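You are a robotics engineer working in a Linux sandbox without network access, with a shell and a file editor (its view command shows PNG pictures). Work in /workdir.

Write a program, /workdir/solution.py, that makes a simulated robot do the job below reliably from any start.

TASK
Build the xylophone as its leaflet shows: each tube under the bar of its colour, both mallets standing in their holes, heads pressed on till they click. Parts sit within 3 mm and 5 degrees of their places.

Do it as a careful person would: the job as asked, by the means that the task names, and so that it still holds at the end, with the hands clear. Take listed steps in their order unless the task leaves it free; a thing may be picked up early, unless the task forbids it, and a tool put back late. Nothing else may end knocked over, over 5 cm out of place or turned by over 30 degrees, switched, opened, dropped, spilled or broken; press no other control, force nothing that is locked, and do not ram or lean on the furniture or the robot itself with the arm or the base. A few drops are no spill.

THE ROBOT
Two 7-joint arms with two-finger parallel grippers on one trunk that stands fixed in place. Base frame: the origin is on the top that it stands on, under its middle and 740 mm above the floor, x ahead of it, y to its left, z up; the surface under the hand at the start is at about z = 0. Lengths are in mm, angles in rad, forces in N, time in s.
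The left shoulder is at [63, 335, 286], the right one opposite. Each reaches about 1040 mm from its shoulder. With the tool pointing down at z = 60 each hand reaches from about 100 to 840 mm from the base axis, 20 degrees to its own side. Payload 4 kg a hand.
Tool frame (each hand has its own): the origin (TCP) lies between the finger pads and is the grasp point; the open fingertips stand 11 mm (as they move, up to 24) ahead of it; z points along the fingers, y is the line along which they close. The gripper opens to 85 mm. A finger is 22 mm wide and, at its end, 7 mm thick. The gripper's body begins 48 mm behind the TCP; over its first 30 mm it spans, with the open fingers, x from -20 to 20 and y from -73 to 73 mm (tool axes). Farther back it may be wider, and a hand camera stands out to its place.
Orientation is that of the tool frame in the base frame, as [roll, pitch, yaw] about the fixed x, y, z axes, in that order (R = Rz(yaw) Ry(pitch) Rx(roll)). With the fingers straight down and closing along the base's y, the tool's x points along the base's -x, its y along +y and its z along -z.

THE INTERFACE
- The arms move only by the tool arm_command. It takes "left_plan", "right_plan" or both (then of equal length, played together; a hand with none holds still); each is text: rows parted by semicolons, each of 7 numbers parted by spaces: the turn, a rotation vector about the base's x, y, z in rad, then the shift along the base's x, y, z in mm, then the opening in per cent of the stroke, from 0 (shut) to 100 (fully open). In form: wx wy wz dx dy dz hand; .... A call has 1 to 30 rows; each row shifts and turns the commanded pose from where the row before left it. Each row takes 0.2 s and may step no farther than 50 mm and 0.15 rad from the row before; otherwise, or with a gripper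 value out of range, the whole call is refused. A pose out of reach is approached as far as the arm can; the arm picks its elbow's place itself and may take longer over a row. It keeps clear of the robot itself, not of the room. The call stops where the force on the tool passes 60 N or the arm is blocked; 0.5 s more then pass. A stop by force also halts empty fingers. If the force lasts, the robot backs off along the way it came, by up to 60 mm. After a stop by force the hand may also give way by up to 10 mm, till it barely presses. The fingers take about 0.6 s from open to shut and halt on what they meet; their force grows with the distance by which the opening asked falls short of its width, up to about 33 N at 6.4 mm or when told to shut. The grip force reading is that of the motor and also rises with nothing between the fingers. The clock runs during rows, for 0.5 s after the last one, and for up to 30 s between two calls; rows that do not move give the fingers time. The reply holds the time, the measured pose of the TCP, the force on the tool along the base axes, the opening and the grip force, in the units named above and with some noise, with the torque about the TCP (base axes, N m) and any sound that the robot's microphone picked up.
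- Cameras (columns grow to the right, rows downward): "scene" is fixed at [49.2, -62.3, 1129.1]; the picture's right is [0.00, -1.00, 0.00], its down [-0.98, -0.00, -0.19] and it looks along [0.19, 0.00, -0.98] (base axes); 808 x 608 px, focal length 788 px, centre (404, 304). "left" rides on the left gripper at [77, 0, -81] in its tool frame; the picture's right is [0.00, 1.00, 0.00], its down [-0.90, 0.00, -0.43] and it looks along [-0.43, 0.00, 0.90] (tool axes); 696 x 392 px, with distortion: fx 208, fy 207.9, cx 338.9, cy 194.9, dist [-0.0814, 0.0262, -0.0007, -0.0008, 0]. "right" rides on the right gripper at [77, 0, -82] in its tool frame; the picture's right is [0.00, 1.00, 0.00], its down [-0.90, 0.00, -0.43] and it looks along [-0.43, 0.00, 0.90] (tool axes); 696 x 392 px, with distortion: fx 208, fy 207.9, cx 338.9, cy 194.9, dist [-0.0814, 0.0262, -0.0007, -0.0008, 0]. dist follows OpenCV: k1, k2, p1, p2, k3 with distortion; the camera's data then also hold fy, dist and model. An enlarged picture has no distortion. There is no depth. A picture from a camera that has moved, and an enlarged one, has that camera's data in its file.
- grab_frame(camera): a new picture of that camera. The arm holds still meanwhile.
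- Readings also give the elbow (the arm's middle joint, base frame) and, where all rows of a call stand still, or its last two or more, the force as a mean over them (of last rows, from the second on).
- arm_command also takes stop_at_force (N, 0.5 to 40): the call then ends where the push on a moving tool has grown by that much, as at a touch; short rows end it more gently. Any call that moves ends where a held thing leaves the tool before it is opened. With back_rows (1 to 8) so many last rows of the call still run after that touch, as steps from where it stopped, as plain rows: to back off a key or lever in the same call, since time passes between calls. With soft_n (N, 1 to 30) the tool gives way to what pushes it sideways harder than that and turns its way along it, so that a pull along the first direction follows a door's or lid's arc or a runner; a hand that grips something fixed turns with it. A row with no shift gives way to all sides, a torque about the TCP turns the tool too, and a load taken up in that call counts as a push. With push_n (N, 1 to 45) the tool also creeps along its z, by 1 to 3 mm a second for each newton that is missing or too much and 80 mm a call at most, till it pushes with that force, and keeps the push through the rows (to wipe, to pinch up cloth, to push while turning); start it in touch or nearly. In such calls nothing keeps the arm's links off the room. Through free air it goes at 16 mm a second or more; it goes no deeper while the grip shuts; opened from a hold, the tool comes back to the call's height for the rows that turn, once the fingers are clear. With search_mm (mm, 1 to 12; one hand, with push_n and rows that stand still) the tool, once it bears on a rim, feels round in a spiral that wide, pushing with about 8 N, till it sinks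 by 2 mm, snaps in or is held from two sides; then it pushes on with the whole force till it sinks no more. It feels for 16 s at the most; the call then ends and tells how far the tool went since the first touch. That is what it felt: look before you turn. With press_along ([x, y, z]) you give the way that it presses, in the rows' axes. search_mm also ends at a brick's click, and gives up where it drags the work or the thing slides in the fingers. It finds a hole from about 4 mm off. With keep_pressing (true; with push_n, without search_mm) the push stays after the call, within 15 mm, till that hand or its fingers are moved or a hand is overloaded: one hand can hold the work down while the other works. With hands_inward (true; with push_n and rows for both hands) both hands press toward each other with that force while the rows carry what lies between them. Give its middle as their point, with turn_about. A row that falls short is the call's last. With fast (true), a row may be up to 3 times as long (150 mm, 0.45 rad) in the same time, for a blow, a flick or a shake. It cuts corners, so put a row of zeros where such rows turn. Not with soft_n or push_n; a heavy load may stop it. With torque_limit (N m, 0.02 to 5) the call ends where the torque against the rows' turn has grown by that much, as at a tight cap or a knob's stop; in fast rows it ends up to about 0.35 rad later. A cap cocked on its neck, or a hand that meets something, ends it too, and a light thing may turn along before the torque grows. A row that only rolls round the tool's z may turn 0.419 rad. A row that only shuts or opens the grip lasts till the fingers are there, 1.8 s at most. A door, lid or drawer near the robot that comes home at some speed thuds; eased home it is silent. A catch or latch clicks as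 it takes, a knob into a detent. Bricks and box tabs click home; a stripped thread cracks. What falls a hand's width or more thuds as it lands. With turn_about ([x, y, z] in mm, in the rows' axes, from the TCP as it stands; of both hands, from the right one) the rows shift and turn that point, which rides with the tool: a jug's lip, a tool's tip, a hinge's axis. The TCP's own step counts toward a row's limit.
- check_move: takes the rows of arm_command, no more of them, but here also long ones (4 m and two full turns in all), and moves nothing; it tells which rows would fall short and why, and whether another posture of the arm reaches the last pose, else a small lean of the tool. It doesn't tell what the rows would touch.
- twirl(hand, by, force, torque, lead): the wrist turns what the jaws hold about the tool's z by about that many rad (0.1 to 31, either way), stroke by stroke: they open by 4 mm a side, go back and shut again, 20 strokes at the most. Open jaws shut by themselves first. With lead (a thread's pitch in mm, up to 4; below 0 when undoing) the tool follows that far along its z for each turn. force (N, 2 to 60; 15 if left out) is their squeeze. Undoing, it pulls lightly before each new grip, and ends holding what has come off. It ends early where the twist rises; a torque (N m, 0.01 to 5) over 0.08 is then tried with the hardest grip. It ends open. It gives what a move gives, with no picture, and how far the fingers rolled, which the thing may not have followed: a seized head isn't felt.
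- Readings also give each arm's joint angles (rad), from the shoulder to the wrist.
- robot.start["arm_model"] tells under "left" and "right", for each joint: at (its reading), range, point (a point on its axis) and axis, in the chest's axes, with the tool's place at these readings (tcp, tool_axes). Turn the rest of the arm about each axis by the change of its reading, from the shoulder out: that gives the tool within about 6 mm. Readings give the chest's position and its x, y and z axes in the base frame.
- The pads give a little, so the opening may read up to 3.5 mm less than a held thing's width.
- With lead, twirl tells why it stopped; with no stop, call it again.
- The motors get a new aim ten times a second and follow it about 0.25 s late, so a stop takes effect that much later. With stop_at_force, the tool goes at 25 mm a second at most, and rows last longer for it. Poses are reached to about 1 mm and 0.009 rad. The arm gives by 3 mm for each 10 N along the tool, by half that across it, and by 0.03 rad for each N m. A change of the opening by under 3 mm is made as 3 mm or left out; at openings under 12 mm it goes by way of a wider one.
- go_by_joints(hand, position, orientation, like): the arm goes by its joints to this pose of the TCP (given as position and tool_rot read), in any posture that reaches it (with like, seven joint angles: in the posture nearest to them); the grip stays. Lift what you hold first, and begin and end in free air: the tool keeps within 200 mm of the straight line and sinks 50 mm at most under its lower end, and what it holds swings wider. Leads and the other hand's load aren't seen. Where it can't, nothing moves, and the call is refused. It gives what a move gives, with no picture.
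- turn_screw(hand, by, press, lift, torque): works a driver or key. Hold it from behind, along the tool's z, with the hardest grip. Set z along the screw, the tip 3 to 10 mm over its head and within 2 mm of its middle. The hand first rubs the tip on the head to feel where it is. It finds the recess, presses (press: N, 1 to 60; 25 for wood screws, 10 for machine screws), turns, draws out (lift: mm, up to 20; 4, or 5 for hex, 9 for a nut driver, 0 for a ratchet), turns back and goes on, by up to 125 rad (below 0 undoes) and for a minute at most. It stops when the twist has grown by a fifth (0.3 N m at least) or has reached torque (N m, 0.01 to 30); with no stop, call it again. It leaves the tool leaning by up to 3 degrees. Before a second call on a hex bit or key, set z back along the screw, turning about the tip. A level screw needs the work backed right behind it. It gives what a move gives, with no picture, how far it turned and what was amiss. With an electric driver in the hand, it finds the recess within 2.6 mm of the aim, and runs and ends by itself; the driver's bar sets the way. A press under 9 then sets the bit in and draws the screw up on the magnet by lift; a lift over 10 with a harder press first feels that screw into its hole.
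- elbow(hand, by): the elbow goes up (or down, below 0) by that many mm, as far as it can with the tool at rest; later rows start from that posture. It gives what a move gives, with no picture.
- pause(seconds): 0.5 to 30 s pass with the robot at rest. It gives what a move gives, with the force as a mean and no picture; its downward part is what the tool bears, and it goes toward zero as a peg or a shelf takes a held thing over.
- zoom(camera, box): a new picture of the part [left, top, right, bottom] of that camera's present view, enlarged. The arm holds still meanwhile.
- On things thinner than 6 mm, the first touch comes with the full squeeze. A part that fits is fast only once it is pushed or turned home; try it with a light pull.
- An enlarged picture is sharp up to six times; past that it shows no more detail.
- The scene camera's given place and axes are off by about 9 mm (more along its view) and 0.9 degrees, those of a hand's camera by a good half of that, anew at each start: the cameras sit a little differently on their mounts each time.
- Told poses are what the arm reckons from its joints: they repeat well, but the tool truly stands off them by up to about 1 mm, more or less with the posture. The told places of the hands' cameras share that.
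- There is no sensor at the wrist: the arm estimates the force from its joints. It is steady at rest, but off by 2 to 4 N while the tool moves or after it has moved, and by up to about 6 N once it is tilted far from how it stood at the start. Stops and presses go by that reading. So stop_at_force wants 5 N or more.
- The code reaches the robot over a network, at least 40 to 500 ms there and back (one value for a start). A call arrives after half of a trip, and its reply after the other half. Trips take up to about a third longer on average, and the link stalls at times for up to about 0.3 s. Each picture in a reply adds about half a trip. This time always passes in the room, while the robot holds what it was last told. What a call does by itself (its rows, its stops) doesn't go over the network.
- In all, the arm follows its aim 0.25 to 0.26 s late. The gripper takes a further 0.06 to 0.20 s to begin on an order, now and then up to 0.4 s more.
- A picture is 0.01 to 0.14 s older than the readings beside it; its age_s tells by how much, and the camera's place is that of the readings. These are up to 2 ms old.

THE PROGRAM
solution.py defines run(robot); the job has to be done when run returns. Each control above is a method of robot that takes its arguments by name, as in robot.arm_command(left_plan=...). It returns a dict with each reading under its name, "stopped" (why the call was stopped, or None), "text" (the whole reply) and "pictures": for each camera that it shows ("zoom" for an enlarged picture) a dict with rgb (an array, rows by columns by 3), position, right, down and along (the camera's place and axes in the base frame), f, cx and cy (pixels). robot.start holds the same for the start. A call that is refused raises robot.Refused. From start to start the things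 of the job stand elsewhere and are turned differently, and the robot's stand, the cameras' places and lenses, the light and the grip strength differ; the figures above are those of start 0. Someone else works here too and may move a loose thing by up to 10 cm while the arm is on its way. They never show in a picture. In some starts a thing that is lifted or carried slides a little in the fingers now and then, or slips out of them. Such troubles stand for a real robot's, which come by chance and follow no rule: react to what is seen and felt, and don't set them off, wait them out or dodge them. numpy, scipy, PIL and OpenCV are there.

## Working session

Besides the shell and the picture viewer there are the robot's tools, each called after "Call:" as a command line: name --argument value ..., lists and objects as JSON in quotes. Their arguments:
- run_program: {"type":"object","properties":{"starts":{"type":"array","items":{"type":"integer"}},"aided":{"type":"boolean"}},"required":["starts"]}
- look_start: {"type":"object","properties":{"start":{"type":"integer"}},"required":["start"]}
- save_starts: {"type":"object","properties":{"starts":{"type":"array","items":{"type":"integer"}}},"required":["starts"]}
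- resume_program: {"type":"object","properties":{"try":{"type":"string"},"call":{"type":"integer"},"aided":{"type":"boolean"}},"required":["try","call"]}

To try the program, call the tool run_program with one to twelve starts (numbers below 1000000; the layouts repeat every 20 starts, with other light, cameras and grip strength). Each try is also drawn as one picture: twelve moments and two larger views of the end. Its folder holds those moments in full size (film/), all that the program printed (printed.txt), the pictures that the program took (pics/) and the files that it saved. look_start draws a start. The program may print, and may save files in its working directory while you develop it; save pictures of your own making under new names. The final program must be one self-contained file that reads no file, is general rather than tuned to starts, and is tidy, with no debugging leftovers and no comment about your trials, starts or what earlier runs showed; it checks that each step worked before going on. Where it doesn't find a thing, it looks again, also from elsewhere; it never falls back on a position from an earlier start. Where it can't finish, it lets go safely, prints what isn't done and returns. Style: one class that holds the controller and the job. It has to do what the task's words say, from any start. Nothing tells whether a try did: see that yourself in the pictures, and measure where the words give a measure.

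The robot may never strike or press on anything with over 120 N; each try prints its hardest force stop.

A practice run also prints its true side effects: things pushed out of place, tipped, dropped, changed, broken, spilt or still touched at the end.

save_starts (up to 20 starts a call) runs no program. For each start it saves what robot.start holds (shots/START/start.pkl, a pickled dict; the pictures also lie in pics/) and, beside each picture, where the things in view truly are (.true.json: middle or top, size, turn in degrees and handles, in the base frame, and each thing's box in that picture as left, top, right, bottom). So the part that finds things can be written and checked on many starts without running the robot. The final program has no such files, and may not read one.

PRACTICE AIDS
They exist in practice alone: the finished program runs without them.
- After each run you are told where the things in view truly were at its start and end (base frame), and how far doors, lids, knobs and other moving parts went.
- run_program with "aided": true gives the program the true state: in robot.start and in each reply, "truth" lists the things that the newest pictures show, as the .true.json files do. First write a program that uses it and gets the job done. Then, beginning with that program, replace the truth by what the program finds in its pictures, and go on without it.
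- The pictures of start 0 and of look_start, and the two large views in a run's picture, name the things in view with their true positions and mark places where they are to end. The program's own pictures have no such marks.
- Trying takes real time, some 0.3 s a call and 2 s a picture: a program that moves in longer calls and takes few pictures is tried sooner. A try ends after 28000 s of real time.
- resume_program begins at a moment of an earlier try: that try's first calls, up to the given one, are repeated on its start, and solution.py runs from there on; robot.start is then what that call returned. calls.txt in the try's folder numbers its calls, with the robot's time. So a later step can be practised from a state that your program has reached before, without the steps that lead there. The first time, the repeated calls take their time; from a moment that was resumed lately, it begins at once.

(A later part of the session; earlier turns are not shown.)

```bash
cd /workdir && cat src/a_geometry.py src/b_models.py
```

```text
"""Builds the xylophone of the leaflet: tubes, bars, mallet sticks, mallet heads.

Every thing is a model of convex solids and flat circles. The same models serve to find
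the things in the hand cameras' pictures, to measure a part between the fingers, and to
draw the height map on which grips and ways are checked. Lengths are in mm, angles in
rad, and a pose is a 4 x 4 matrix.
"""
from functools import lru_cache
from itertools import chain, product
from types import SimpleNamespace as Record

import cv2
import numpy as np
from scipy.linalg import block_diag
from scipy.ndimage import map_coordinates, maximum_filter1d, uniform_filter
from scipy.optimize import least_squares
from scipy.spatial import ConvexHull
from scipy.spatial.transform import Rotation

DEG = np.pi / 180
UP = np.array([0.0, 0.0, 1.0])
HANDS = ("left", "right")


# ---------------------------------------------------------------- geometry

def pose(position=(0, 0, 0), turn=(0, 0, 0)):
    result = np.eye(4)
    result[:3, :3] = cv2.Rodrigues(np.array(turn, float))[0]
    result[:3, 3] = position
    return result


def pose_from_axes(position, x, y, z):
    result = pose(position)
    result[:3, :3] = Rotation.from_matrix(np.column_stack([x, y, z])).as_matrix()
    return result


def inverse(frame):
    return np.linalg.inv(frame)


def apply(frame, points):
    return np.asarray(points, float) @ frame[:3, :3].T + frame[:3, 3]


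def raised(frame, height):
    return pose(height * UP) @ frame


def drawn_back(tool, distance):
    """A tool pose moved upward, but not along the line on which the fingers close."""
    return pose(distance * unit(UP - tool[2, 1] * tool[:3, 1])) @ tool


def difference(start, end):
    """The turn and the shift, in base axes, that lead from one pose to another."""
    turn = Rotation.from_matrix(end[:3, :3] @ start[:3, :3].T).as_rotvec()
    return np.r_[turn, end[:3, 3] - start[:3, 3]]


def alike(first, second, shift, turn=0.3):
    step = difference(first, second)
    return np.linalg.norm(step[:3]) < turn and np.linalg.norm(step[3:]) < shift


def nudged(frame, step, pivot=None):
    """The pose turned about a pivot (by default its origin) and shifted, in base axes."""
    pivot = frame[:3, 3] if pivot is None else pivot
    return pose(pivot + step[3:], step[:3]) @ pose(-pivot) @ frame


def unit(vector):
    return vector / np.linalg.norm(vector, axis=-1, keepdims=True)


def downward(position, yaw, pitch=0.0):
    """A tool pose with the fingers down and the camera on the side given by yaw."""
    return pose(position, yaw * UP) @ pose(turn=(np.pi, 0, 0)) @ pose(turn=(0, pitch, 0))


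def circle(radius, centre=(0, 0, 0), count=48):
    angles = np.linspace(0, 2 * np.pi, count, endpoint=False)
    return radius * np.column_stack([np.cos(angles), np.sin(angles), 0 * angles]) + centre


def lathe(*profile, count=48):
    return np.vstack([circle(radius, (0, 0, z), count) for radius, z in profile])


def block(xs, ys, zs):
    return np.array(list(product(xs, ys, zs)), float)


def prism(xs, corners):
    return np.array([(x, y, z) for x in xs for y, z in corners], float)


def skin(solids, spacing):
    """Points spread over the surface of convex solids."""
    points = []
    for solid in solids:
        for a, b, c in solid[ConvexHull(solid).simplices]:
            count = int(np.linalg.norm([a - b, b - c, c - a], axis=1).max() / spacing) + 1
            i, j = np.triu_indices(count + 1)
            points.append(a + np.outer(i, b - a) / count + np.outer(j - i, c - a) / count)
    points = np.vstack(points)
    corners = np.vstack(solids)
    kept = np.unique(np.round(points / (0.6 * spacing)), axis=0, return_index=True)[1]
    return np.vstack([points[kept], corners])


# ---------------------------------------------------------------- the hand and the arm

STROKE = 85.0
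PAD_HALF_WIDTH = 11.0


def finger_tip(gap):
    """How far the fingertips stand ahead of the TCP at an opening."""
    return np.sqrt(57.5 ** 2 - (gap / 2 - 5.5) ** 2) - 33.0


@lru_cache(maxsize=None)
def finger_solids(gap):
    y, tip = gap / 2, finger_tip(gap)
    knuckle = -88 + 0.3 * (STROKE - gap)
    side = [
        block((-11, 11), (y, y + 7.5), (tip - 38, tip)),
        prism((-9, 9), [(y + 5, tip - 5), (y + 12.5, tip - 6), (y + 32, tip - 47),
                        (y + 2, tip - 47)]),
        prism((-15, 15), [(y + 21, tip - 45), (y + 33, tip - 48), (69, knuckle),
                          (64, knuckle - 8), (30, -88)]),
        prism((-20, 20), [(y + 1, tip - 38), (y + 14, tip - 40), (20, -80), (6, -78)]),
    ]
    return side + [solid * (1, -1, 1) for solid in side]


HAND_BODY = [
    prism((-20, 20), [(-22, -47), (22, -47), (43, -78), (-43, -78), (38, -95), (-38, -95)]),
    lathe((30, -84), (40, -96), (42, -240), (56, -265), (56, -360), count=12),
    block((-59, -30), (-19, 19), (-118, -75)),
    prism((-17, 17), [(60, -87), (84, -75), (101, -106), (77, -119), (35, -126), (35, -112)]
          )[:, [1, 0, 2]],
    block((25, 73), (-47, 47), (-168, -134)),
]
BODY_POINTS = skin(HAND_BODY, 9)


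@lru_cache(maxsize=None)
def finger_points(gap):
    return skin(finger_solids(gap), 5)


def hand_points(gap):
    return np.vstack([finger_points(gap), BODY_POINTS])


def read_arm(start, hand):
    """The arm's joints in the base frame, from the model that the robot gives."""
    model = start["arm_model"][hand]
    chest = pose_from_axes(start["chest position"], *start["chest axes"])
    return Record(at=np.array(model["at"]), range=np.array(model["range"]),
                  points=apply(chest, model["point"]),
                  axes=unit(np.array(model["axis"]) @ chest[:3, :3].T),
                  tool=chest @ pose_from_axes(model["tcp"], *model["tool_axes"]))


def forward(arm, angles):
    """The tool's pose, and each joint's point and axis, at these joint angles."""
    link, points, axes = np.eye(4), [], []
    for point, axis, angle in zip(arm.points, arm.axes, angles - arm.at):
        points.append(apply(link, point))
        axes.append(link[:3, :3] @ axis)
        joint = pose(point, angle * axis)
        joint[:3, 3] -= joint[:3, :3] @ point
        link = link @ joint
    return link @ arm.tool, np.array(points), np.array(axes)


def posture(arm, target):
    """Joint angles that reach a pose with the elbow up and clear of the other arm, or None."""
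    wrist = apply(target, (0, 0, -310)) - arm.points[1]
    from_other = apply(target, [(0, 0, -310), (0, 0, -150)])[:, :2] - arm.points[1, :2] * (1, -1)
    if not 265 < np.linalg.norm(wrist) < 722 or np.linalg.norm(from_other, axis=1).min() < 215:
        return None
    heading = np.arctan2(wrist[1], wrist[0]) * arm.axes[0, 2]
    free = [0, 1, 3, 4, 5, 6]
    for swivel in (0, 0.5, -0.5, 1, -1):
        angles = np.array([heading + swivel, 0.4, swivel, 1.6, 0, 1.1, 0])
        for _ in range(25):
            tool, points, axes = forward(arm, angles)
            error = difference(tool, target) / (1, 1, 1, 300, 300, 300)
            if np.abs(error).max() < 2e-3:
                break
            slopes = np.hstack([axes, np.cross(axes, tool[:3, 3] - points) / 300])[free]
            step = np.linalg.solve(slopes @ slopes.T + 2e-3 * np.eye(6), slopes @ error)
            angles[free] += step * min(1, 0.8 / np.abs(step).max())
        else:
            continue
        if np.cos(angles[4]) < -0.5:
            angles[4:] = angles[4] + np.pi, -angles[5], angles[6] + np.pi
        angles = (angles + np.pi) % (2 * np.pi) - np.pi
        spare = np.minimum(angles - arm.range[:, 0], arm.range[:, 1] - angles)
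        if (spare > (0.2, 0.1, 0.1, 0.04, 0.2, 0.06, 0.15)).all() and points[3, 2] > 340:
            return angles
    return None




# ---------------------------------------------------------------- the things

NOTES = ("red", "orange", "yellow", "green", "blue")
TUBE_HEIGHTS = (75, 66, 58, 48, 42)
BAR_LENGTHS = (190, 179, 168, 157, 146)
RING_PLACES = (105, 63, 21, -21, -63)
MALLET_HOLES = ((32, -115), (-32, -115))
PIN_SHARE = 0.276
PLATE_TOP, RAIL_TOP, PIN_TOP = 76.0, 94.0, 113.0
COLLAR, BAR_THICKNESS, HEAD_HEIGHT = 12.0, 12.0, 23.0
STICK_LENGTH, HANDLE_LENGTH = 170.0, 70.0
HOLE_DEPTH, SOCKET_DEPTH = 45.0, 13.5


def solid(points, colour=None):
    return Record(points=points, colour=colour)


def mark(points, colour=None, outside=False):
    """A level outline, anticlockwise from above, and the colour that it bounds."""
    return Record(points=points, colour=colour, outside=outside)


def tube_model(colour, height):
    neck = height - COLLAR
    return Record(
        kind="tube", colour=colour, height=height, width=30.0,
        feet=[(0, 0, 0)], entry=4.0, drops=(0, 4, 9, 15),
        solids=[solid(lathe((13.9, neck), (14.7, neck + 1), (14.7, height - 1), (13.9, height))),
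                solid(lathe((10.8, 0), (12.3, 2), (12.3, neck)))],
        marks=[mark(circle(10.9, (0, 0, height)), "dark")])


def bar_model(colour, length):
    top = BAR_THICKNESS
    holes = [(side * PIN_SHARE * length, 0, top) for side in (-1, 1)]
    return Record(
        kind="bar", colour=colour, length=length, width=28.0,
        feet=holes, entry=2.2, drops=(0, 3, 6),
        solids=[solid(block((-length / 2, length / 2), (-14, 14), (0, top)), "rosewood")],
        marks=[mark(circle(8, (0, 0, top)), colour)] + [mark(circle(2.8, hole)) for hole in holes])


def stick_model():
    end = STICK_LENGTH
    return Record(
        kind="stick", colour="black", length=end, width=7.0,
        feet=[(0, 0, 0)], entry=4.0, drops=(0, 8),
        solids=[solid(lathe((4, 0), (5.35, 2), (5.35, HANDLE_LENGTH)), "black"),
                solid(lathe((3.25, HANDLE_LENGTH), (3.25, end - 2), (2.3, end)))],
        marks=[])


def head_model():
    top = HEAD_HEIGHT
    return Record(
        kind="head", colour="white", height=top, width=25.0,
        feet=[(0, 0, 0)], entry=3.0, drops=(0,),
        solids=[solid(lathe((11, 0), (12.5, 2), (12.5, top - 3), (10, top)))],
        marks=[mark(circle(11.8, (0, 0, top - 1)), "white")])


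def frame_model():
    solids = [solid(block((-65, 65), (-135, 135), (0, PLATE_TOP)), "beech")]
    marks = [mark(circle(6.25, (x, y, PLATE_TOP)), "dark") for x, y in MALLET_HOLES]
    for colour, y in zip(NOTES, RING_PLACES):
        marks += [mark(circle(19, (0, y, PLATE_TOP)), colour),
                  mark(circle(14.66, (0, y, PLATE_TOP)), colour, outside=True)]
    for side in (-1, 1):
        pins = np.array([(side * PIN_SHARE * length, y, 0)
                         for length, y in zip(BAR_LENGTHS, RING_PLACES)])
        along = unit(pins[0] - pins[-1])
        across = 5.5 * np.cross(along, UP)
        first, last = pins[0] + 20 * along, pins[-1] - 20 * along
        strip = np.array([first + across, first - across, last - across, last + across])
        marks.append(mark(strip + RAIL_TOP * UP, "black"))
        solids.append(solid(np.vstack([strip + PLATE_TOP * UP, strip + RAIL_TOP * UP])))
        solids += [solid(lathe((2.5, RAIL_TOP), (2.5, PIN_TOP), count=8) + pin) for pin in pins]
    return Record(kind="frame", solids=solids, marks=marks)


def rest_model():
    beams = [solid(block((x - 5, x + 5), (-42, 42), (0, 21))) for x in (-52, 52)]
    return Record(kind="rest", solids=[solid(block((-60, 60), (-42, 42), (0, 5)))] + beams)


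def leaflet_model():
    """The leaning sheet, with its origin in the middle of its foot."""
    sheet = np.array([(x, y, z) for x, z in ((0, 2), (193, 265)) for y in (-210, 210)], float)
    return Record(kind="leaflet", solids=[solid(sheet, "white")], marks=[])


FRAME, REST, LEAFLET = frame_model(), rest_model(), leaflet_model()
LEAFLET_STEPS = [block((x, 200), (-210, 210), (0, 1.37 * (x + 8))) for x in range(0, 193, 8)]


def kit():
    """The parts in the leaflet's order, each with its seat and how deep it goes in there."""
    def part(name, model, seat, depth, base=None):
        return Record(name=name, model=model, seat=pose(seat), depth=depth, base=base, pose=None,
                      last_seen=None, seated=False, failures=[], setbacks=0, searches=0)

    tubes = [part(f"{colour} tube", tube_model(colour, height), (0, y, PLATE_TOP + COLLAR - height), height - COLLAR)
             for colour, height, y in zip(NOTES, TUBE_HEIGHTS, RING_PLACES)]
    bars = [part(f"{colour} bar", bar_model(colour, length), (0, y, RAIL_TOP), PIN_TOP - RAIL_TOP)
            for colour, length, y in zip(NOTES, BAR_LENGTHS, RING_PLACES)]
    stick, head = stick_model(), head_model()
    sticks = [part(f"{order} stick", stick, (x, y, PLATE_TOP - HOLE_DEPTH), HOLE_DEPTH)
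              for order, (x, y) in zip(("first", "second"), MALLET_HOLES)]
    heads = [part(base.name.replace("stick", "head"), head,
                  apply(base.seat, (0, 0, STICK_LENGTH - SOCKET_DEPTH)), SOCKET_DEPTH, base)
             for base in sticks]
    return tubes[::-1], bars[::-1], sticks, heads


def frame_under(bars):
    """The frame as it looks with these bars on it: their dots show instead of the rings."""
    dots = [mark(apply(bar.seat, bar.model.marks[0].points), bar.model.colour) for bar in bars]
    rest = [part for part in FRAME.marks if all(part.colour != dot.colour for dot in dots)]
    return Record(kind="frame", solids=FRAME.solids, marks=dots + rest)


def placed_solids(model, placed):
    return [apply(placed, part.points) for part in model.solids]


def middle_of(model, placed):
    """The middle of a part's first solid."""
    return apply(placed, model.solids[0].points.mean(axis=0))
```

```bash
cd /workdir && cat src/c_vision.py
```

```text
# ---------------------------------------------------------------- pictures

TABLE_TINT = (0.13, 0.25)

# Each colour is a region in r = log(R/G), y = log(G/B) and the log of the relative
# brightness v; its terms are all positive inside the region.
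COLOUR_RULES = {
    "red": lambda r, y, v: (r - 0.42, 0.3 * r - y, y + 0.2),
    "orange": lambda r, y, v: (r - 0.36, r - 0.22 - 0.4 * np.minimum(y, 0.95), y - 0.1 - 0.35 * r),
    "yellow": lambda r, y, v: (y - 0.35 - r, r + 0.1, y - 0.46, 0.55 - r),
    "green": lambda r, y, v: (-0.1 - r, y),
    "blue": lambda r, y, v: (0.1 - r, -0.22 - y),
    "rosewood": lambda r, y, v: (r - y + 0.02, r - 0.06, y + 0.25),
    "beech": lambda r, y, v: (r - 0.23, y - 0.6 * r, 0.35 + r - y),
    "black": lambda r, y, v: (0.14 - r + 0.3 * np.maximum(-v - 0.8, 0), r + 0.3,
                              0.16 - y + 0.3 * np.maximum(-v - 0.8, 0), y + 0.35, (-0.3 - v) / 3),
    "white": lambda r, y, v: (0.2 - 0.5 * r - y, 0.16 - r, r + 0.15, y + 0.2, (v + 0.8) / 3),
}


def tints(image):
    logs = np.log(cv2.GaussianBlur(image, (0, 0), 1.0) + 6)
    return logs[..., 0] - logs[..., 1], logs[..., 1] - logs[..., 2], logs.mean(axis=2)


def colour_cast(views):
    """How far a camera shifts the tints, judged by the commonest one: the table's."""
    samples = np.hstack([np.reshape(tints(view.image[::4, ::4])[:2], (2, -1)) for view in views]).T
    mode = np.median(samples, axis=0)
    for radius in (0.15, 0.1, 0.06, 0.06):
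        mode = np.median(samples[np.linalg.norm(samples - mode, axis=1) < radius], axis=0)
    return mode - TABLE_TINT


def make_view(picture, lens, tool, gap):
    """A picture with its camera's corrected pose and a mask of what the fingers leave free."""
    view = Record(image=cv2.GaussianBlur(picture["rgb"].astype(np.float32), (0, 0), 0.7),
                  tool=tool, camera=tool @ lens.mount, lens=lens, likeness={},
                  focal=picture["f"], middle=np.array([picture["cx"], picture["cy"]]) - 0.5)
    view.free = np.zeros(view.image.shape[:2], np.float32)
    view.free[3:-3, 3:-3] = 1
    hand = finger_solids(round(gap)) + [HAND_BODY[0] - 5 * UP]
    return masked(view, [apply(view.tool, points) for points in hand])


def masked(view, solids):
    """The view without what these solids hide."""
    free = view.free.copy()
    for points in solids:
        hull = cv2.convexHull(project(view, points).astype(np.int32))
        cv2.fillConvexPoly(free, hull, 0)
        cv2.polylines(free, [hull], True, 0, int(view.focal / 40))
    return Record(**{**vars(view), "free": free})


def project(view, points):
    seen = (points - view.camera[:3, 3]) @ view.camera[:3, :3]
    return view.focal * seen[..., :2] / np.maximum(seen[..., 2:], 5) + view.middle


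def on_level(view, pixels, height):
    """Where the rays through these pixels meet a level plane."""
    rays = np.insert((pixels - view.middle) / view.focal, 2, 1, axis=-1) @ view.camera[:3, :3].T
    eye = view.camera[:3, 3]
    return eye + rays * (height - eye[2]) / np.minimum(rays[..., 2:], -0.05)


def sample(image, pixels):
    if not pixels.size:
        return np.zeros(pixels.shape[:-1] + image.shape[2:])
    grid = np.atleast_3d(pixels.T).T.astype(np.float32) if pixels.ndim == 2 else pixels
    values = cv2.remap(image, grid.astype(np.float32), None, cv2.INTER_LINEAR)
    return values.reshape(pixels.shape[:-1] + image.shape[2:])


def likeness(view, colour):
    """For each pixel, from 0 to 1, how well it has a colour; glare may cut off orange's red."""
    if colour not in view.likeness:
        r, y, v = tints(view.image)
        v = v - np.percentile(v[::4, ::4], 65)
        if colour == "dark":
            values = -v / 1.4
        else:
            r, y = r - view.lens.cast[0], y - view.lens.cast[1]
            reds = [r, r + 0.22 * (view.image[..., 0] > 246)] if colour == "orange" else [r]
            margins = [np.min(COLOUR_RULES[colour](red, y, v), axis=0) for red in reds]
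            values = 0.5 + 0.5 * np.tanh(np.max(margins, axis=0) / 0.07)
        view.likeness[colour] = values.astype(np.float32)
    return view.likeness[colour]


def facing(view, placed, flat):
    """Whether a mark is turned far enough toward the camera to show its colour."""
    return unit(view.camera[:3, 3] - apply(placed, flat.points.mean(axis=0))) @ placed[:3, 2] > 0.25


def contour(view, model, placed, heights=None):
    """Points on the model's edges that a view should show, with outward normals in pixels."""
    drawn = [part for part in model.solids if model.kind != "frame" or part.colour]
    shapes = [project(view, apply(placed, part.points)).astype(np.float32) for part in drawn]
    orders = [cv2.convexHull(shape, returnPoints=False).ravel() for shape in shapes]
    loops = [(part.points[order], part.colour, 1, part) for part, order in zip(drawn, orders)]
    for part in model.marks:
        if facing(view, placed, part):
            loops.append((part.points, part.colour, 1 if part.outside else -1, None))
    found = []
    for loop, (corners, colour, sense, owner) in enumerate(loops):
        corners = np.vstack([corners, corners[:1]])
        steps = np.diff(project(view, apply(placed, corners)), axis=0)
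        run = np.r_[0, np.cumsum(np.linalg.norm(steps, axis=1) + 1e-6)]
        count = int(np.clip(run[-1] / 6, 12, 160))
        at = np.interp((np.arange(count) + 0.5) * run[-1] / count, run, np.arange(len(run)))
        edge = at.astype(int)
        points = corners[edge] + (at - edge)[:, None] * (corners[edge + 1] - corners[edge])
        pixels = project(view, apply(placed, points))
        kept = np.ones(count, bool)
        for part, shape, order in zip(drawn, shapes, orders):
            if owner is not None and part is not owner:
                kept &= ~within(shape[order], pixels)
        normals = sense * unit(steps[edge][:, ::-1] * (1, -1) + 1e-9)
        weights = np.full(count, (0.5 if not colour else 1 if owner else 1.5) / np.sqrt(count))
        columns = points, pixels, normals, np.full(count, colour or ""), weights, np.full(count, loop)
        found.append([column[kept] for column in columns])
    points, pixels, normals, colours, weights, loops = map(np.concatenate, zip(*found))
    shown = sample(view.free, pixels) > 0.99
    if heights is not None:
        shown &= in_sight(heights, apply(placed, points), view.camera[:3, 3])
    return Record(points=points[shown], pixels=pixels[shown], normals=normals[shown],
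                  colours=colours[shown], weights=weights[shown], loops=loops[shown],
                  share=weights[shown].sum() / (weights.sum() + 1e-9))


def within(polygon, pixels):
    sides = np.roll(polygon, -1, axis=0) - polygon
    offsets = pixels[:, None] - polygon
    left = sides[:, 0] * offsets[..., 1] - sides[:, 1] * offsets[..., 0]
    return (left > -1.5 * np.linalg.norm(sides, axis=1)).all(axis=1)


def across(edges, offsets):
    return edges.pixels[:, None] + edges.normals[:, None] * np.asarray(offsets)[:, None]


def colour_profiles(view, edges, offsets):
    """For each edge point, the likeness of its own colour along its normal."""
    lines = across(edges, offsets)
    profiles = np.zeros(lines.shape[:2])
    for colour in set(edges.colours) - {""}:
        own = edges.colours == colour
        profiles[own] = sample(likeness(view, colour), lines[own])
    return profiles


def find_edges(view, edges, reach, by_colour=False, by_contrast=True):
    """For each edge point, the offset in pixels of the picture's edge, and its strength."""
    offsets = np.linspace(-reach, reach, 2 * int(max(reach / 1.2, 6)) + 1)
    inner, outer = (sample(view.image, across(edges, offsets + side)) for side in (-1, 1))
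    steps = np.linalg.norm(inner - outer, axis=2) / (np.linalg.norm(inner + outer, axis=2) + 150)
    steps *= 33 * by_contrast
    if by_colour:
        inner, outer = (colour_profiles(view, edges, offsets + side) for side in (-2, 2))
        steps = np.where(edges.colours[:, None] == "", steps, 2 * (inner - outer))
    steps *= sample(view.free, across(edges, offsets))
    best = np.argmax(steps * np.exp(-0.5 * (offsets / reach) ** 2), axis=1).clip(1, len(offsets) - 2)
    before, peak, after = (steps[np.arange(len(best)), best + k] for k in (-1, 0, 1))
    bend = np.minimum(before - 2 * peak + after, -1e-6)
    gaps = offsets[best] + np.clip(0.5 * (before - after) / bend, -1, 1) * (offsets[1] - offsets[0])
    return gaps, np.clip(peak - 0.25, 0, 1) * (np.abs(gaps) < 0.95 * reach)


def fit(views, model, guess, spread, reach, heights=None, axes=None):
    """The pose at which a model's edges lie on those of the pictures.

    The guess may be off by `spread`: three turns and three shifts in the frame `axes`.
    Edges are sought up to `reach` mm from it, first by colour and at last by contrast.
    """
    axes = pose(guess[:3, 3]) if axes is None else axes
    spread, state = np.asarray(spread, float), np.zeros(6)
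    rest = inverse(axes) @ guess
    scales = [view.focal / np.linalg.norm(guess[:3, 3] - view.camera[:3, 3]) for view in views]
    stages = [reach, reach, reach / 2, reach / 4, 0, 0]
    for stage in stages:
        placed = axes @ pose(state[3:], state[:3]) @ rest
        slopes, swells, gaps, weights = [], [], [], []
        for view, scale in zip(views, scales):
            edges = contour(view, model, placed, heights)
            if len(edges.points) < 8:
                continue
            width = max(stage * scale, 4) if stage else max(0.8 * scale, 3)
            gap, strength = find_edges(view, edges, width, by_colour=stage > 0, by_contrast=stage < 3)
            moved = [project(view, apply(axes @ pose(s[3:], s[:3]) @ rest, edges.points))
                     for s in state + 1e-4 * np.eye(6)]
            slopes.append(((moved - edges.pixels) * edges.normals).sum(axis=2).T / 1e-4 / width)
            swells.append((edges.loops[:, None] == np.unique(edges.loops)) * (0.5 + 0.15 * scale) / width)
            gaps.append(gap / width)
            weights.append(strength)
        if not gaps:
            break
        slopes = np.hstack([np.vstack(slopes) * spread, block_diag(*swells)])
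        gaps, weights, step = np.hstack(gaps), np.hstack(weights), np.zeros(slopes.shape[1])
        pull = np.r_[state / spread, step[6:]]
        for tolerance in (1, 0.5, 0.3, 0.2):
            trust = 3 * weights / (1 + ((gaps - slopes @ step) / tolerance) ** 2)
            step = np.linalg.solve((slopes.T * trust) @ slopes + np.eye(len(step)),
                                   (slopes.T * trust) @ gaps - pull)
        state = state + step[:6] * spread
    return axes @ pose(state[3:], state[:3]) @ rest


def agreement(view, model, placed, heights=None):
    """How well a picture bears out a pose (0 to 1), and what share of the edges it can show."""
    edges = contour(view, model, placed, heights)
    if len(edges.points) < 12:
        return 0.0, 0.0
    depth = max(2.5, 1.2 * view.focal / np.linalg.norm(placed[:3, 3] - view.camera[:3, 3]))
    inside, outside = colour_profiles(view, edges, (-depth, depth)).T
    gap, strength = find_edges(view, edges, depth + 1)
    sharp = strength * (np.abs(gap) < 0.7 * depth)
    step = np.clip((inside - outside) / 0.45, -1, 1)
    support = np.where(edges.colours == "", sharp, 0.6 * step + 0.4 * sharp * (step > -0.2))
    score, dot = np.average(support, weights=edges.weights), edges.loops == 1
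    if model.kind == "bar" and dot.sum() > 8:
        score = min(score, 0.15 + 2 * support[dot].mean())
    return float(score), edges.share
```

```bash
cd /workdir && cat src/d_map.py src/d_search.py src/e_paths.py
```

```text
# ---------------------------------------------------------------- the height map

MAP_CORNER = np.array([-350.0, -1200.0])
MAP_SHAPE = (2200, 1400)


def height_map(solids, margin=0):
    """The height of the highest solid over each square millimetre, widened by a margin."""
    heights = np.zeros(MAP_SHAPE, np.float32)
    for points in sorted(solids, key=lambda points: points[:, 2].max()):
        hull = cv2.convexHull(np.round(points[:, :2] - MAP_CORNER).astype(np.int32))
        top = float(points[:, 2].max())
        cv2.fillConvexPoly(heights, hull, top)
        if margin:
            cv2.polylines(heights, [hull], True, top, 2 * margin)
    return heights


def height_under(heights, points):
    cells = np.round(points[..., :2] - MAP_CORNER).astype(int)
    return heights[cells[..., 1].clip(0, MAP_SHAPE[0] - 1), cells[..., 0].clip(0, MAP_SHAPE[1] - 1)]


def headroom(heights, points):
    return float((points[:, 2] - height_under(heights, points)).min())


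def in_sight(heights, points, eye):
    rays = points[:, None] + unit(eye - points)[:, None] * np.geomspace(4, 220, 64)[:, None]
    return (rays[..., 2] > height_under(heights, rays) - 1).all(axis=1)


# ---------------------------------------------------------------- finding things

LEVEL = (1e-4, 1e-4, 0.3, 25, 25, 0.2)
CELL = 5.0


def blobs(view, colour, area, height):
    """The middles, on a level plane, of the patches of a colour whose area is in a range."""
    middles = []
    for threshold in (0.4, 0.85):
        mask = ((likeness(view, colour) > threshold) & (view.free > 0)).astype(np.uint8)
        _, _, sizes, pixels = cv2.connectedComponentsWithStats(mask)
        for size, pixel in zip(sizes[1:, cv2.CC_STAT_AREA], pixels[1:]):
            middle = on_level(view, pixel, height)
            depth = (middle - view.camera[:3, 3]) @ view.camera[:3, 2]
            if (area[0] < size * (depth / view.focal) ** 2 < area[1]
                    and all(np.linalg.norm(middle - other) > 5 for other in middles)):
                middles.append(middle)
    return middles


def frame_guesses(view):
    """Frame poses at which two coloured patches are rings, or the dots of bars over them."""
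    for height in (PLATE_TOP, RAIL_TOP + BAR_THICKNESS):
        patches = [(place, middle) for colour, place in zip(NOTES, RING_PLACES)
                   for middle in blobs(view, colour, (70, 1100), height)]
        for (first, start), (second, end) in product(patches, patches):
            if first > second + 50 and abs(np.linalg.norm(start - end) / (first - second) - 1) < 0.08:
                along = unit(start - end)
                yield pose_from_axes((start - first * along) * (1, 1, 0), np.cross(along, UP), along, UP)


def resting(model):
    """How a part is laid out: the pose that has a patch of it over the origin, and that patch."""
    def way(point, height, turn, colour, area, spread=LEVEL):
        return Record(pose=pose(height * UP, turn) @ pose(-np.array(point, float)), height=height,
                      colour=colour, area=area, spread=spread)

    if model.kind == "bar":
        return way((0, 0, BAR_THICKNESS), BAR_THICKNESS, (0, 0, 0), model.colour, (60, 400))
    if model.kind == "stick":
        return way((0, 0, HANDLE_LENGTH / 2), 19, (0, 90 * DEG, 0), "black", (350, 1400))
    colour, least = ("dark", 80) if model.kind == "tube" else ("white", 200)
    return way((0, 0, model.height), model.height, (0, 0, 0), colour, (least, 900),
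               (1e-4, 1e-4, 1e-4, 25, 25, 0.2))


def at_rest(model, placed):
    """Whether a part is as it was laid out, rather than as it may be after a fall."""
    usual = resting(model).pose
    slopes = np.arccos(np.clip([placed[2, 2], usual[2, 2]], -1, 1))
    heights = [middle_of(model, frame)[2] for frame in (placed, usual)]
    return np.ptp(slopes) < (0.1 if model.kind == "stick" else 0.05) and np.ptp(heights) < 3.5


def core(piece):
    """Points well inside a solid or a mark."""
    middle = piece.points.mean(axis=0)
    points = piece.points[::1 + len(piece.points) // 24]
    return np.vstack([middle + share * (points - middle) for share in (0.3, 0.55, 0.8)])


def fill(view, colour, points, weights=1.0):
    """How little a picture lacks a colour at a set of points, or at each of several sets."""
    pixels = project(view, points)
    weights = weights * sample(view.free, pixels)
    lack = (1 - sample(likeness(view, colour), pixels)) * weights
    return 1 - lack.sum(axis=-1) / (weights.sum(axis=-1) + 0.1)


def cover(view, model, placed, heights=None):
    """How well a part's main solid and its coloured marks are filled with their colours."""
    shown = [flat for flat in model.marks if flat.colour == model.colour and facing(view, placed, flat)]
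    fills = []
    for piece in [model.solids[0], *shown]:
        points = apply(placed, core(piece))
        weights = 1.0 if heights is None else in_sight(heights, points, view.camera[:3, 3])
        fills.append(fill(view, piece.colour or model.colour, points, weights))
    return float(min(fills))


def support(views, model, placed, heights):
    """How well pictures bear out a part's edges and colours, and what share of it they can show."""
    scores, shares = np.transpose([agreement(view, model, placed, heights) for view in views])
    covers = np.array([cover(view, model, placed, heights) for view in views])
    return np.average(scores * np.minimum(1, covers / 0.65), weights=shares + 1e-6), shares.max()


def sightings(view, model, heights):
    """The poses at which a picture may show a part at rest, each with its support."""
    way, found = resting(model), []
    for middle in blobs(view, way.colour, way.area, way.height):
        if not in_sight(heights, middle[None], view.camera[:3, 3])[0]:
            continue
        yaws = np.arange(0, 180, 7.5) * DEG if way.spread[2] > 0.01 else (0,)
        best = max((pose(middle * (1, 1, 0), yaw * UP) for yaw in yaws),
                   key=lambda option: cover(view, model, option @ way.pose))
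        if cover(view, model, best @ way.pose) < 0.3:
            continue
        for turn in (0, np.pi) if model.kind == "stick" else (0,):
            placed = fit([view], model, best @ pose(turn=turn * UP) @ way.pose, way.spread, 10,
                         heights, pose(middle))
            found.append((*support([view], model, placed, heights), placed))
    return found


def evidence(views, colours, points, known, heights):
    """How many pictures show a colour at each point that the known solids do not account for,
    less those that lack it there."""
    shown, votes = [], np.zeros(points.shape[:-1])
    for view in views:
        like = np.max([likeness(view, colour) for colour in colours], axis=0)
        worth = np.where(like > 0.4, masked(view, known).free, -1) * view.free
        shown.append(sample(worth, project(view, points)))
    some = np.max(shown, axis=0) > 0
    for view, worth in zip(views, shown):
        worth[some] *= in_sight(heights, points[some], view.camera[:3, 3])
        votes += worth
    return votes


def rods(votes, points, length):
    """Poses whose x axis, over a length, runs through the cells of a grid that have most votes."""
    cloud = points[votes > 1.5]
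    if len(cloud) < 20:
        return []
    generator = np.random.default_rng(0)
    middles, others = cloud[generator.integers(len(cloud), size=(2, 40000))]
    spans = np.linalg.norm(others - middles, axis=1)
    near = (spans > 0.25 * length) & (spans < length)
    axes = unit(others[near] - middles[near])
    middles = middles[near] + axes * generator.uniform(0, 0.6 * length, (len(axes), 1))
    line = middles[:, None] + axes[:, None] * np.linspace(-0.47, 0.47, 20)[:, None] * length
    cells = np.moveaxis(line - points[0, 0, 0], -1, 0) / CELL
    sums = map_coordinates(uniform_filter(votes, 3), cells, order=1, cval=-1).mean(axis=1)
    found = []
    while len(found) < 7 and sums.max(initial=0) > 0.3:
        best = np.argmax(sums)
        side = unit(np.cross(UP, axes[best]) + 1e-6)
        found.append(pose_from_axes(middles[best], axes[best], side, np.cross(axes[best], side)))
        sums[(np.linalg.norm(middles - middles[best], axis=1) < 22) & (np.abs(axes @ axes[best]) > 0.985)] = 0
    return found


def tumble_guesses(model, body, rod):
    """The poses to try for a part whose main body lies about a rod, or about its middle if it is short."""
    if model.kind == "bar":
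        options = [rod @ pose(turn=(roll * DEG, 0, 0)) for roll in range(0, 360, 45)]
    elif model.kind == "stick":
        options = [rod @ pose(turn=(0, side * 90 * DEG, 0)) for side in (-1, 1)]
    else:
        ways = [(0, 0), (0, 180), *product(range(0, 360, 30), (90,))]
        options = [pose(rod[:3, 3], yaw * DEG * UP) @ pose(turn=(0, slope * DEG, 0)) for yaw, slope in ways]
    return [option @ pose(-body.points.mean(axis=0)) for option in options]


def marking(views, model, placed):
    """How far the pictures speak for or against the mark that tells which way up a part is."""
    flat = Record(kind="mark", solids=[], marks=model.marks[:1])
    scores = [agreement(view, flat, placed) for view in views if flat.marks and facing(view, placed, flat.marks[0])]
    return max((score - 0.35 for score, share in scores if share > 0.5), default=0)


def tumbles(views, model, spot, known, heights):
    """The poses near a spot at which pictures from several sides may show a part that has fallen."""
    body = model.solids[0 if model.kind != "tube" else 1]
    colours = {model.colour, body.colour or model.colour}
    grid = np.mgrid[-220:220:CELL, -220:220:CELL, CELL / 2:170:CELL]
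    points = np.moveaxis(grid, 0, -1) + spot * (1, 1, 0)
    votes = evidence(views, colours, points.reshape(-1, *points.shape[2:]), known, heights)
    votes = votes.reshape(points.shape[:-1]) * (points[..., 2] > height_under(heights, points) + 2)
    votes[points[..., 0] < 0] = -1
    shell = skin([piece.points for piece in model.solids], 6)
    found = []
    for rod in rods(votes, points, np.ptp(body.points, axis=0).max()):
        for placed in tumble_guesses(model, body, rod):
            spread = (0.04, 0.15, 0.15, 12, 8, 8) if model.kind in ("bar", "stick") else (0.2, 0.2, 0.2, 8, 8, 8)
            for reach in (12, 5, 3):
                placed = fit(views, model, placed, spread, reach, heights, rod)
            score, share = support(views, model, placed, heights)
            fresh = evidence(views, colours, apply(placed, core(body))[None], known, heights).mean()
            afloat = abs(headroom(heights, apply(placed, shell)))
            if score > 0.4 and share > 0.4 and fresh > 0.3 and afloat < 25:
                found.append((score + 0.35 * marking(views, model, placed) - 0.015 * np.clip(afloat - 4, 0, 10),
                              placed))
    return found


def on_table(model, placed):
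    """A measured pose, set on the table if it all but touches it."""
    lowest = np.vstack(placed_solids(model, placed))[:, 2].min()
    return raised(placed, -lowest) if lowest < 3 else placed


# ---------------------------------------------------------------- ways

def tilt_and_spin(tool):
    """A tool pose's orientation as a spin about the vertical, followed by a tilt."""
    axis = np.cross(-UP, tool[:3, 2])
    tilt = axis / np.sinc(np.arccos(np.clip(-tool[2, 2], -1, 1)) / np.pi)
    upright = pose(turn=-tilt) @ tool
    return tilt, np.arctan2(upright[1, 0], upright[0, 0])


def sweep(shoulder, start, end, wrist_turn):
    """Poses from start to end that keep off the shoulder, the last joint turning as given."""
    wrists = [apply(tool, (0, 0, -150)) - shoulder for tool in (start, end)]
    (first_tilt, first_spin), (last_tilt, last_spin) = tilt_and_spin(start), tilt_and_spin(end)
    swing = np.linalg.norm([*(last_tilt - first_tilt), wrist_turn])
    count = int(min(max(np.linalg.norm(wrists[1] - wrists[0]) / 40, swing / 0.26), 24)) + 1
    line = np.linspace(*wrists, count + 1)
    radii = np.linalg.norm(line[:, :2], axis=1, keepdims=True)
    line[:, :2] *= np.maximum(1, min(radii[0], radii[-1], 320) / radii)
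    headings = np.unwrap(np.arctan2(line[:, 1], line[:, 0]))
    twist = last_spin - first_spin - (headings[-1] - headings[0])
    twist -= 2 * np.pi * np.round((twist + wrist_turn) / (2 * np.pi))
    spins = first_spin + headings - headings[0] + np.linspace(0, twist, count + 1)
    tilts = np.linspace(first_tilt, last_tilt, count + 1)
    return [pose(shoulder + wrist, tilt) @ downward((0, 0, 0), spin) @ pose((0, 0, 150))
            for wrist, tilt, spin in zip(line, tilts, spins)]


def plan_rows(poses, gap, stride=46.0, turn=0.14):
    """The rows of an arm plan that leads through these poses in steps no longer than given."""
    rows = []
    for start, end in zip(poses, poses[1:]):
        step = difference(start, end)
        count = int(max(np.linalg.norm(step[:3]) / turn, np.linalg.norm(step[3:]) / stride)) + 1
        numbers = np.r_[step / count, np.clip(100 * gap / STROKE, 0, 100)]
        rows += [" ".join(f"{number:.5f}" for number in numbers)] * count
    return rows


def zoom_box(lens, tool, points):
    """The box in a hand camera's picture that holds these points."""
    seen = apply(inverse(tool @ lens.mount), points)
    slopes = seen[:, :2] / np.maximum(seen[:, 2:], 0.5 * np.linalg.norm(seen, axis=1)[:, None])
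    squares = (slopes ** 2).sum(axis=1, keepdims=True)
    pixels = lens.middle + lens.focal * slopes * (1 + lens.bend[0] * squares
                                                  + lens.bend[1] * squares ** 2)
    low, high = pixels.min(axis=0), pixels.max(axis=0)
    half = lens.size / 2 * np.clip(((high - low) / lens.size).max(), 0.18, 0.6)
    middle = np.clip((low + high) / 2, half + 2, lens.size - half - 2)
    return np.r_[middle - half, middle + half].astype(int).tolist()


def read_lens(picture, tool):
    camera = pose_from_axes(*(picture[key] for key in ("position", "right", "down", "along")))
    return Record(mount=inverse(tool) @ camera, cast=(0, 0), sure=False,
                  focal=picture["f"], middle=np.array([picture["cx"], picture["cy"]]),
                  bend=picture["dist"], size=np.array(picture["rgb"].shape[1::-1]))


def mount_correction(views, frames):
    """The camera's offset on its mount that makes one level frame of those seen in the views."""
    points = np.vstack([part.points[::6] for part in FRAME.marks])
    targets = [project(view, apply(frame, points)) for view, frame in zip(views, frames)]
    shown = [sample(view.free, pixels) > 0.5 for view, pixels in zip(views, targets)]

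    def errors(state):
        world = apply(pose((*state[6:8], 0), state[8] * UP) @ levelled(frames[0]), points)
        gaps = []
        for view, target, kept in zip(views, targets, shown):
            trial = Record(camera=view.camera @ pose(state[3:6], state[:3]), focal=view.focal,
                           middle=view.middle)
            scale = np.linalg.norm(world.mean(axis=0) - view.camera[:3, 3]) / view.focal
            gaps.append((project(trial, world) - target)[kept].ravel() * scale / np.sqrt(kept.sum()))
        return np.r_[np.concatenate(gaps), 10 * state[:3], 0.02 * state[3:6]]

    result = least_squares(errors, np.zeros(9), x_scale="jac")
    return pose(result.x[3:6], result.x[:3]), np.sqrt(2 * result.cost / len(views))


def levelled(frame):
    return pose(frame[:3, 3] * (1, 1, 0), np.arctan2(frame[1, 0], frame[0, 0]) * UP)


# ---------------------------------------------------------------- grips

MARGINS = (0, 2, 5, 9)  # room round other things, and what a grip costs that leaves less
CROWDING_COSTS = (np.inf, 7.0, 1.5, 0.5)


def grip_at(point, bite, pitch, width, cost):
    """A grip whose fingertips reach past a point of the part by the bite."""
    tool = downward(point, 0, pitch * DEG) @ pose((0, 0, bite - finger_tip(width)))
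    return Record(pose=tool, width=width, cost=cost)


def bar_grips(model):
    """The ways to hold a bar, from each of its four long faces."""
    end, found = model.length / 2 - 12, []
    for quarter, x, pitch in product(range(4), (0, 30, -30, 55, -55, end, -end),
                                     (0, -20, 20, -40, 40, -55, 55)):
        width, height = (model.width, BAR_THICKNESS)[::(-1) ** quarter]
        z = height / 2 - 9 + 6 * np.cos(pitch * DEG) + PAD_HALF_WIDTH * abs(np.sin(pitch * DEG))
        cost = abs(x) / 70 + (abs(pitch) + max(pitch, 0)) / 50 + 1.5 * (pitch > 20)
        grip = grip_at((x, 0, z), 6, pitch, width, cost)
        grip.pose = pose(BAR_THICKNESS / 2 * UP, (quarter * 90 * DEG, 0, 0)) @ grip.pose
        found.append(grip)
    return found


def grips(model):
    """The ways to hold a part, best first: the tool's pose in the part's frame, width and cost."""
    if model.kind == "bar":
        found = bar_grips(model)
    elif model.kind == "stick":
        found = [grip_at(z * UP, 5, pitch, model.width, abs(z - 105) / 30 + abs(pitch + 45) / 20)
                 for z in (105, 95, 115) for pitch in (-45, -55, -35, -65, -75, -90)]
        found.append(grip_at(90 * UP, 2.5, -90, model.width, 3))
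    else:
        bite = 7.0 if model.kind == "tube" else 9.0
        found = [grip_at((model.height - 5) * UP, bite, pitch, model.width,
                         abs(pitch) / 40 + max(pitch, 0) / 20)
                 for pitch in (0, -12, 12, -25, 25, -40, 40, -55)]
        found.append(grip_at((model.height - 8) * UP, 4, -55, model.width, 2))
    return sorted(found, key=lambda grip: grip.cost)


def tipped(model):
    """Poses in which a bar can be let go: it lies or falls flat, dot up, or else it stays over."""
    end, side = model.length / 2, model.width / 2
    ways = [((-end, 0, 0), (0, -slope, 0)) for slope in (0, 45, 55, 65)]
    ways += [((0, -side, 0), (45, 0, 0)), ((0, 0, 0), (90, 0, 0)), ((0, 0, 0), (180, 0, 0))]
    return [on_table(model, pose(edge, np.multiply(turn, DEG)) @ pose(np.negative(edge)))
            for edge, turn in ways]


def spins(model):
    """The turns about its own z axis that leave a part as it is."""
    return [pose(turn=angle * DEG * UP) for angle in range(0, 360, 180 if model.kind == "bar" else 15)]


def crowding(maps, tool, gaps):
    """What it costs to have the hand at a pose, by how near it comes to other things."""
    points = apply(tool, np.vstack([hand_points(round(gaps[0]))]
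                                   + [finger_points(round(gap)) for gap in gaps[1:]]))
    points[:, 2] -= 0.06 * np.maximum(np.linalg.norm(points - tool[:3, 3], axis=1) - 35, 0)
    for heights, cost in zip(maps, CROWDING_COSTS):
        if headroom(heights, points) < 0.8:
            return cost
    return 0.0


def strain(arm, tool):
    """What it costs an arm to have its tool at a pose, by its reach and the turn of its wrist."""
    x, y, z = apply(tool, (0, 0, -310)) - arm.points[1]
    twist = np.angle(np.exp(1j * (tilt_and_spin(tool)[1] - np.arctan2(y, x))))
    reach = np.linalg.norm((x, y, z))
    return 0.08 * twist ** 2 + (max(reach - 600, 360 - reach, 0) / 100) ** 2


def mistrust(part, tool):
    """What a tool pose costs for being like those with which the work on a part went wrong."""
    return 2.5 * sum(alike(tool, failure.tool, 25) for failure in part.failures)


def cheapest(arm, options, height, tries=14):
    """Of the options for a tool pose, the cheapest that the arm reaches, also higher up."""
    costs = [option.cost + strain(arm, option.tool) for option in options]
    for index in np.argsort(costs)[:tries]:
        tool = options[index].tool
        if np.isfinite(costs[index]) and all(
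                posture(arm, raised(tool, lift)) is not None for lift in (0, height)):
            return Record(**{**vars(options[index]), "cost": costs[index]})
    return None


def width_held(model, gap):
    """The width of a part that fits an opening best, as a bar may roll between the closing pads."""
    widths = (model.width, BAR_THICKNESS) if model.kind == "bar" else (model.width,)
    return min(widths, key=lambda width: abs(width - gap))


def centred(model, grip, width):
    """A grip as it is once the closing pads have squared the part up between them."""
    part = inverse(grip)
    if model.kind == "bar":
        wrong = part[:3, 1 if width == model.width else 2]
        right = np.array([0, np.copysign(1, wrong[1]), 0])
    else:
        wrong, right = part[:3, 2], unit(part[:3, 2] * (1, 0, 1))
    turn = np.cross(wrong, right) / np.sinc(np.arccos(min(wrong @ right, 1)) / np.pi)
    axis = part[:3, 0 if model.kind == "bar" else 2]
    middle = middle_of(model, part)
    held = middle + axis * ((18 * UP - middle) @ axis)
    return inverse(nudged(part, np.r_[turn, 0, -held[1], 0], held))
```

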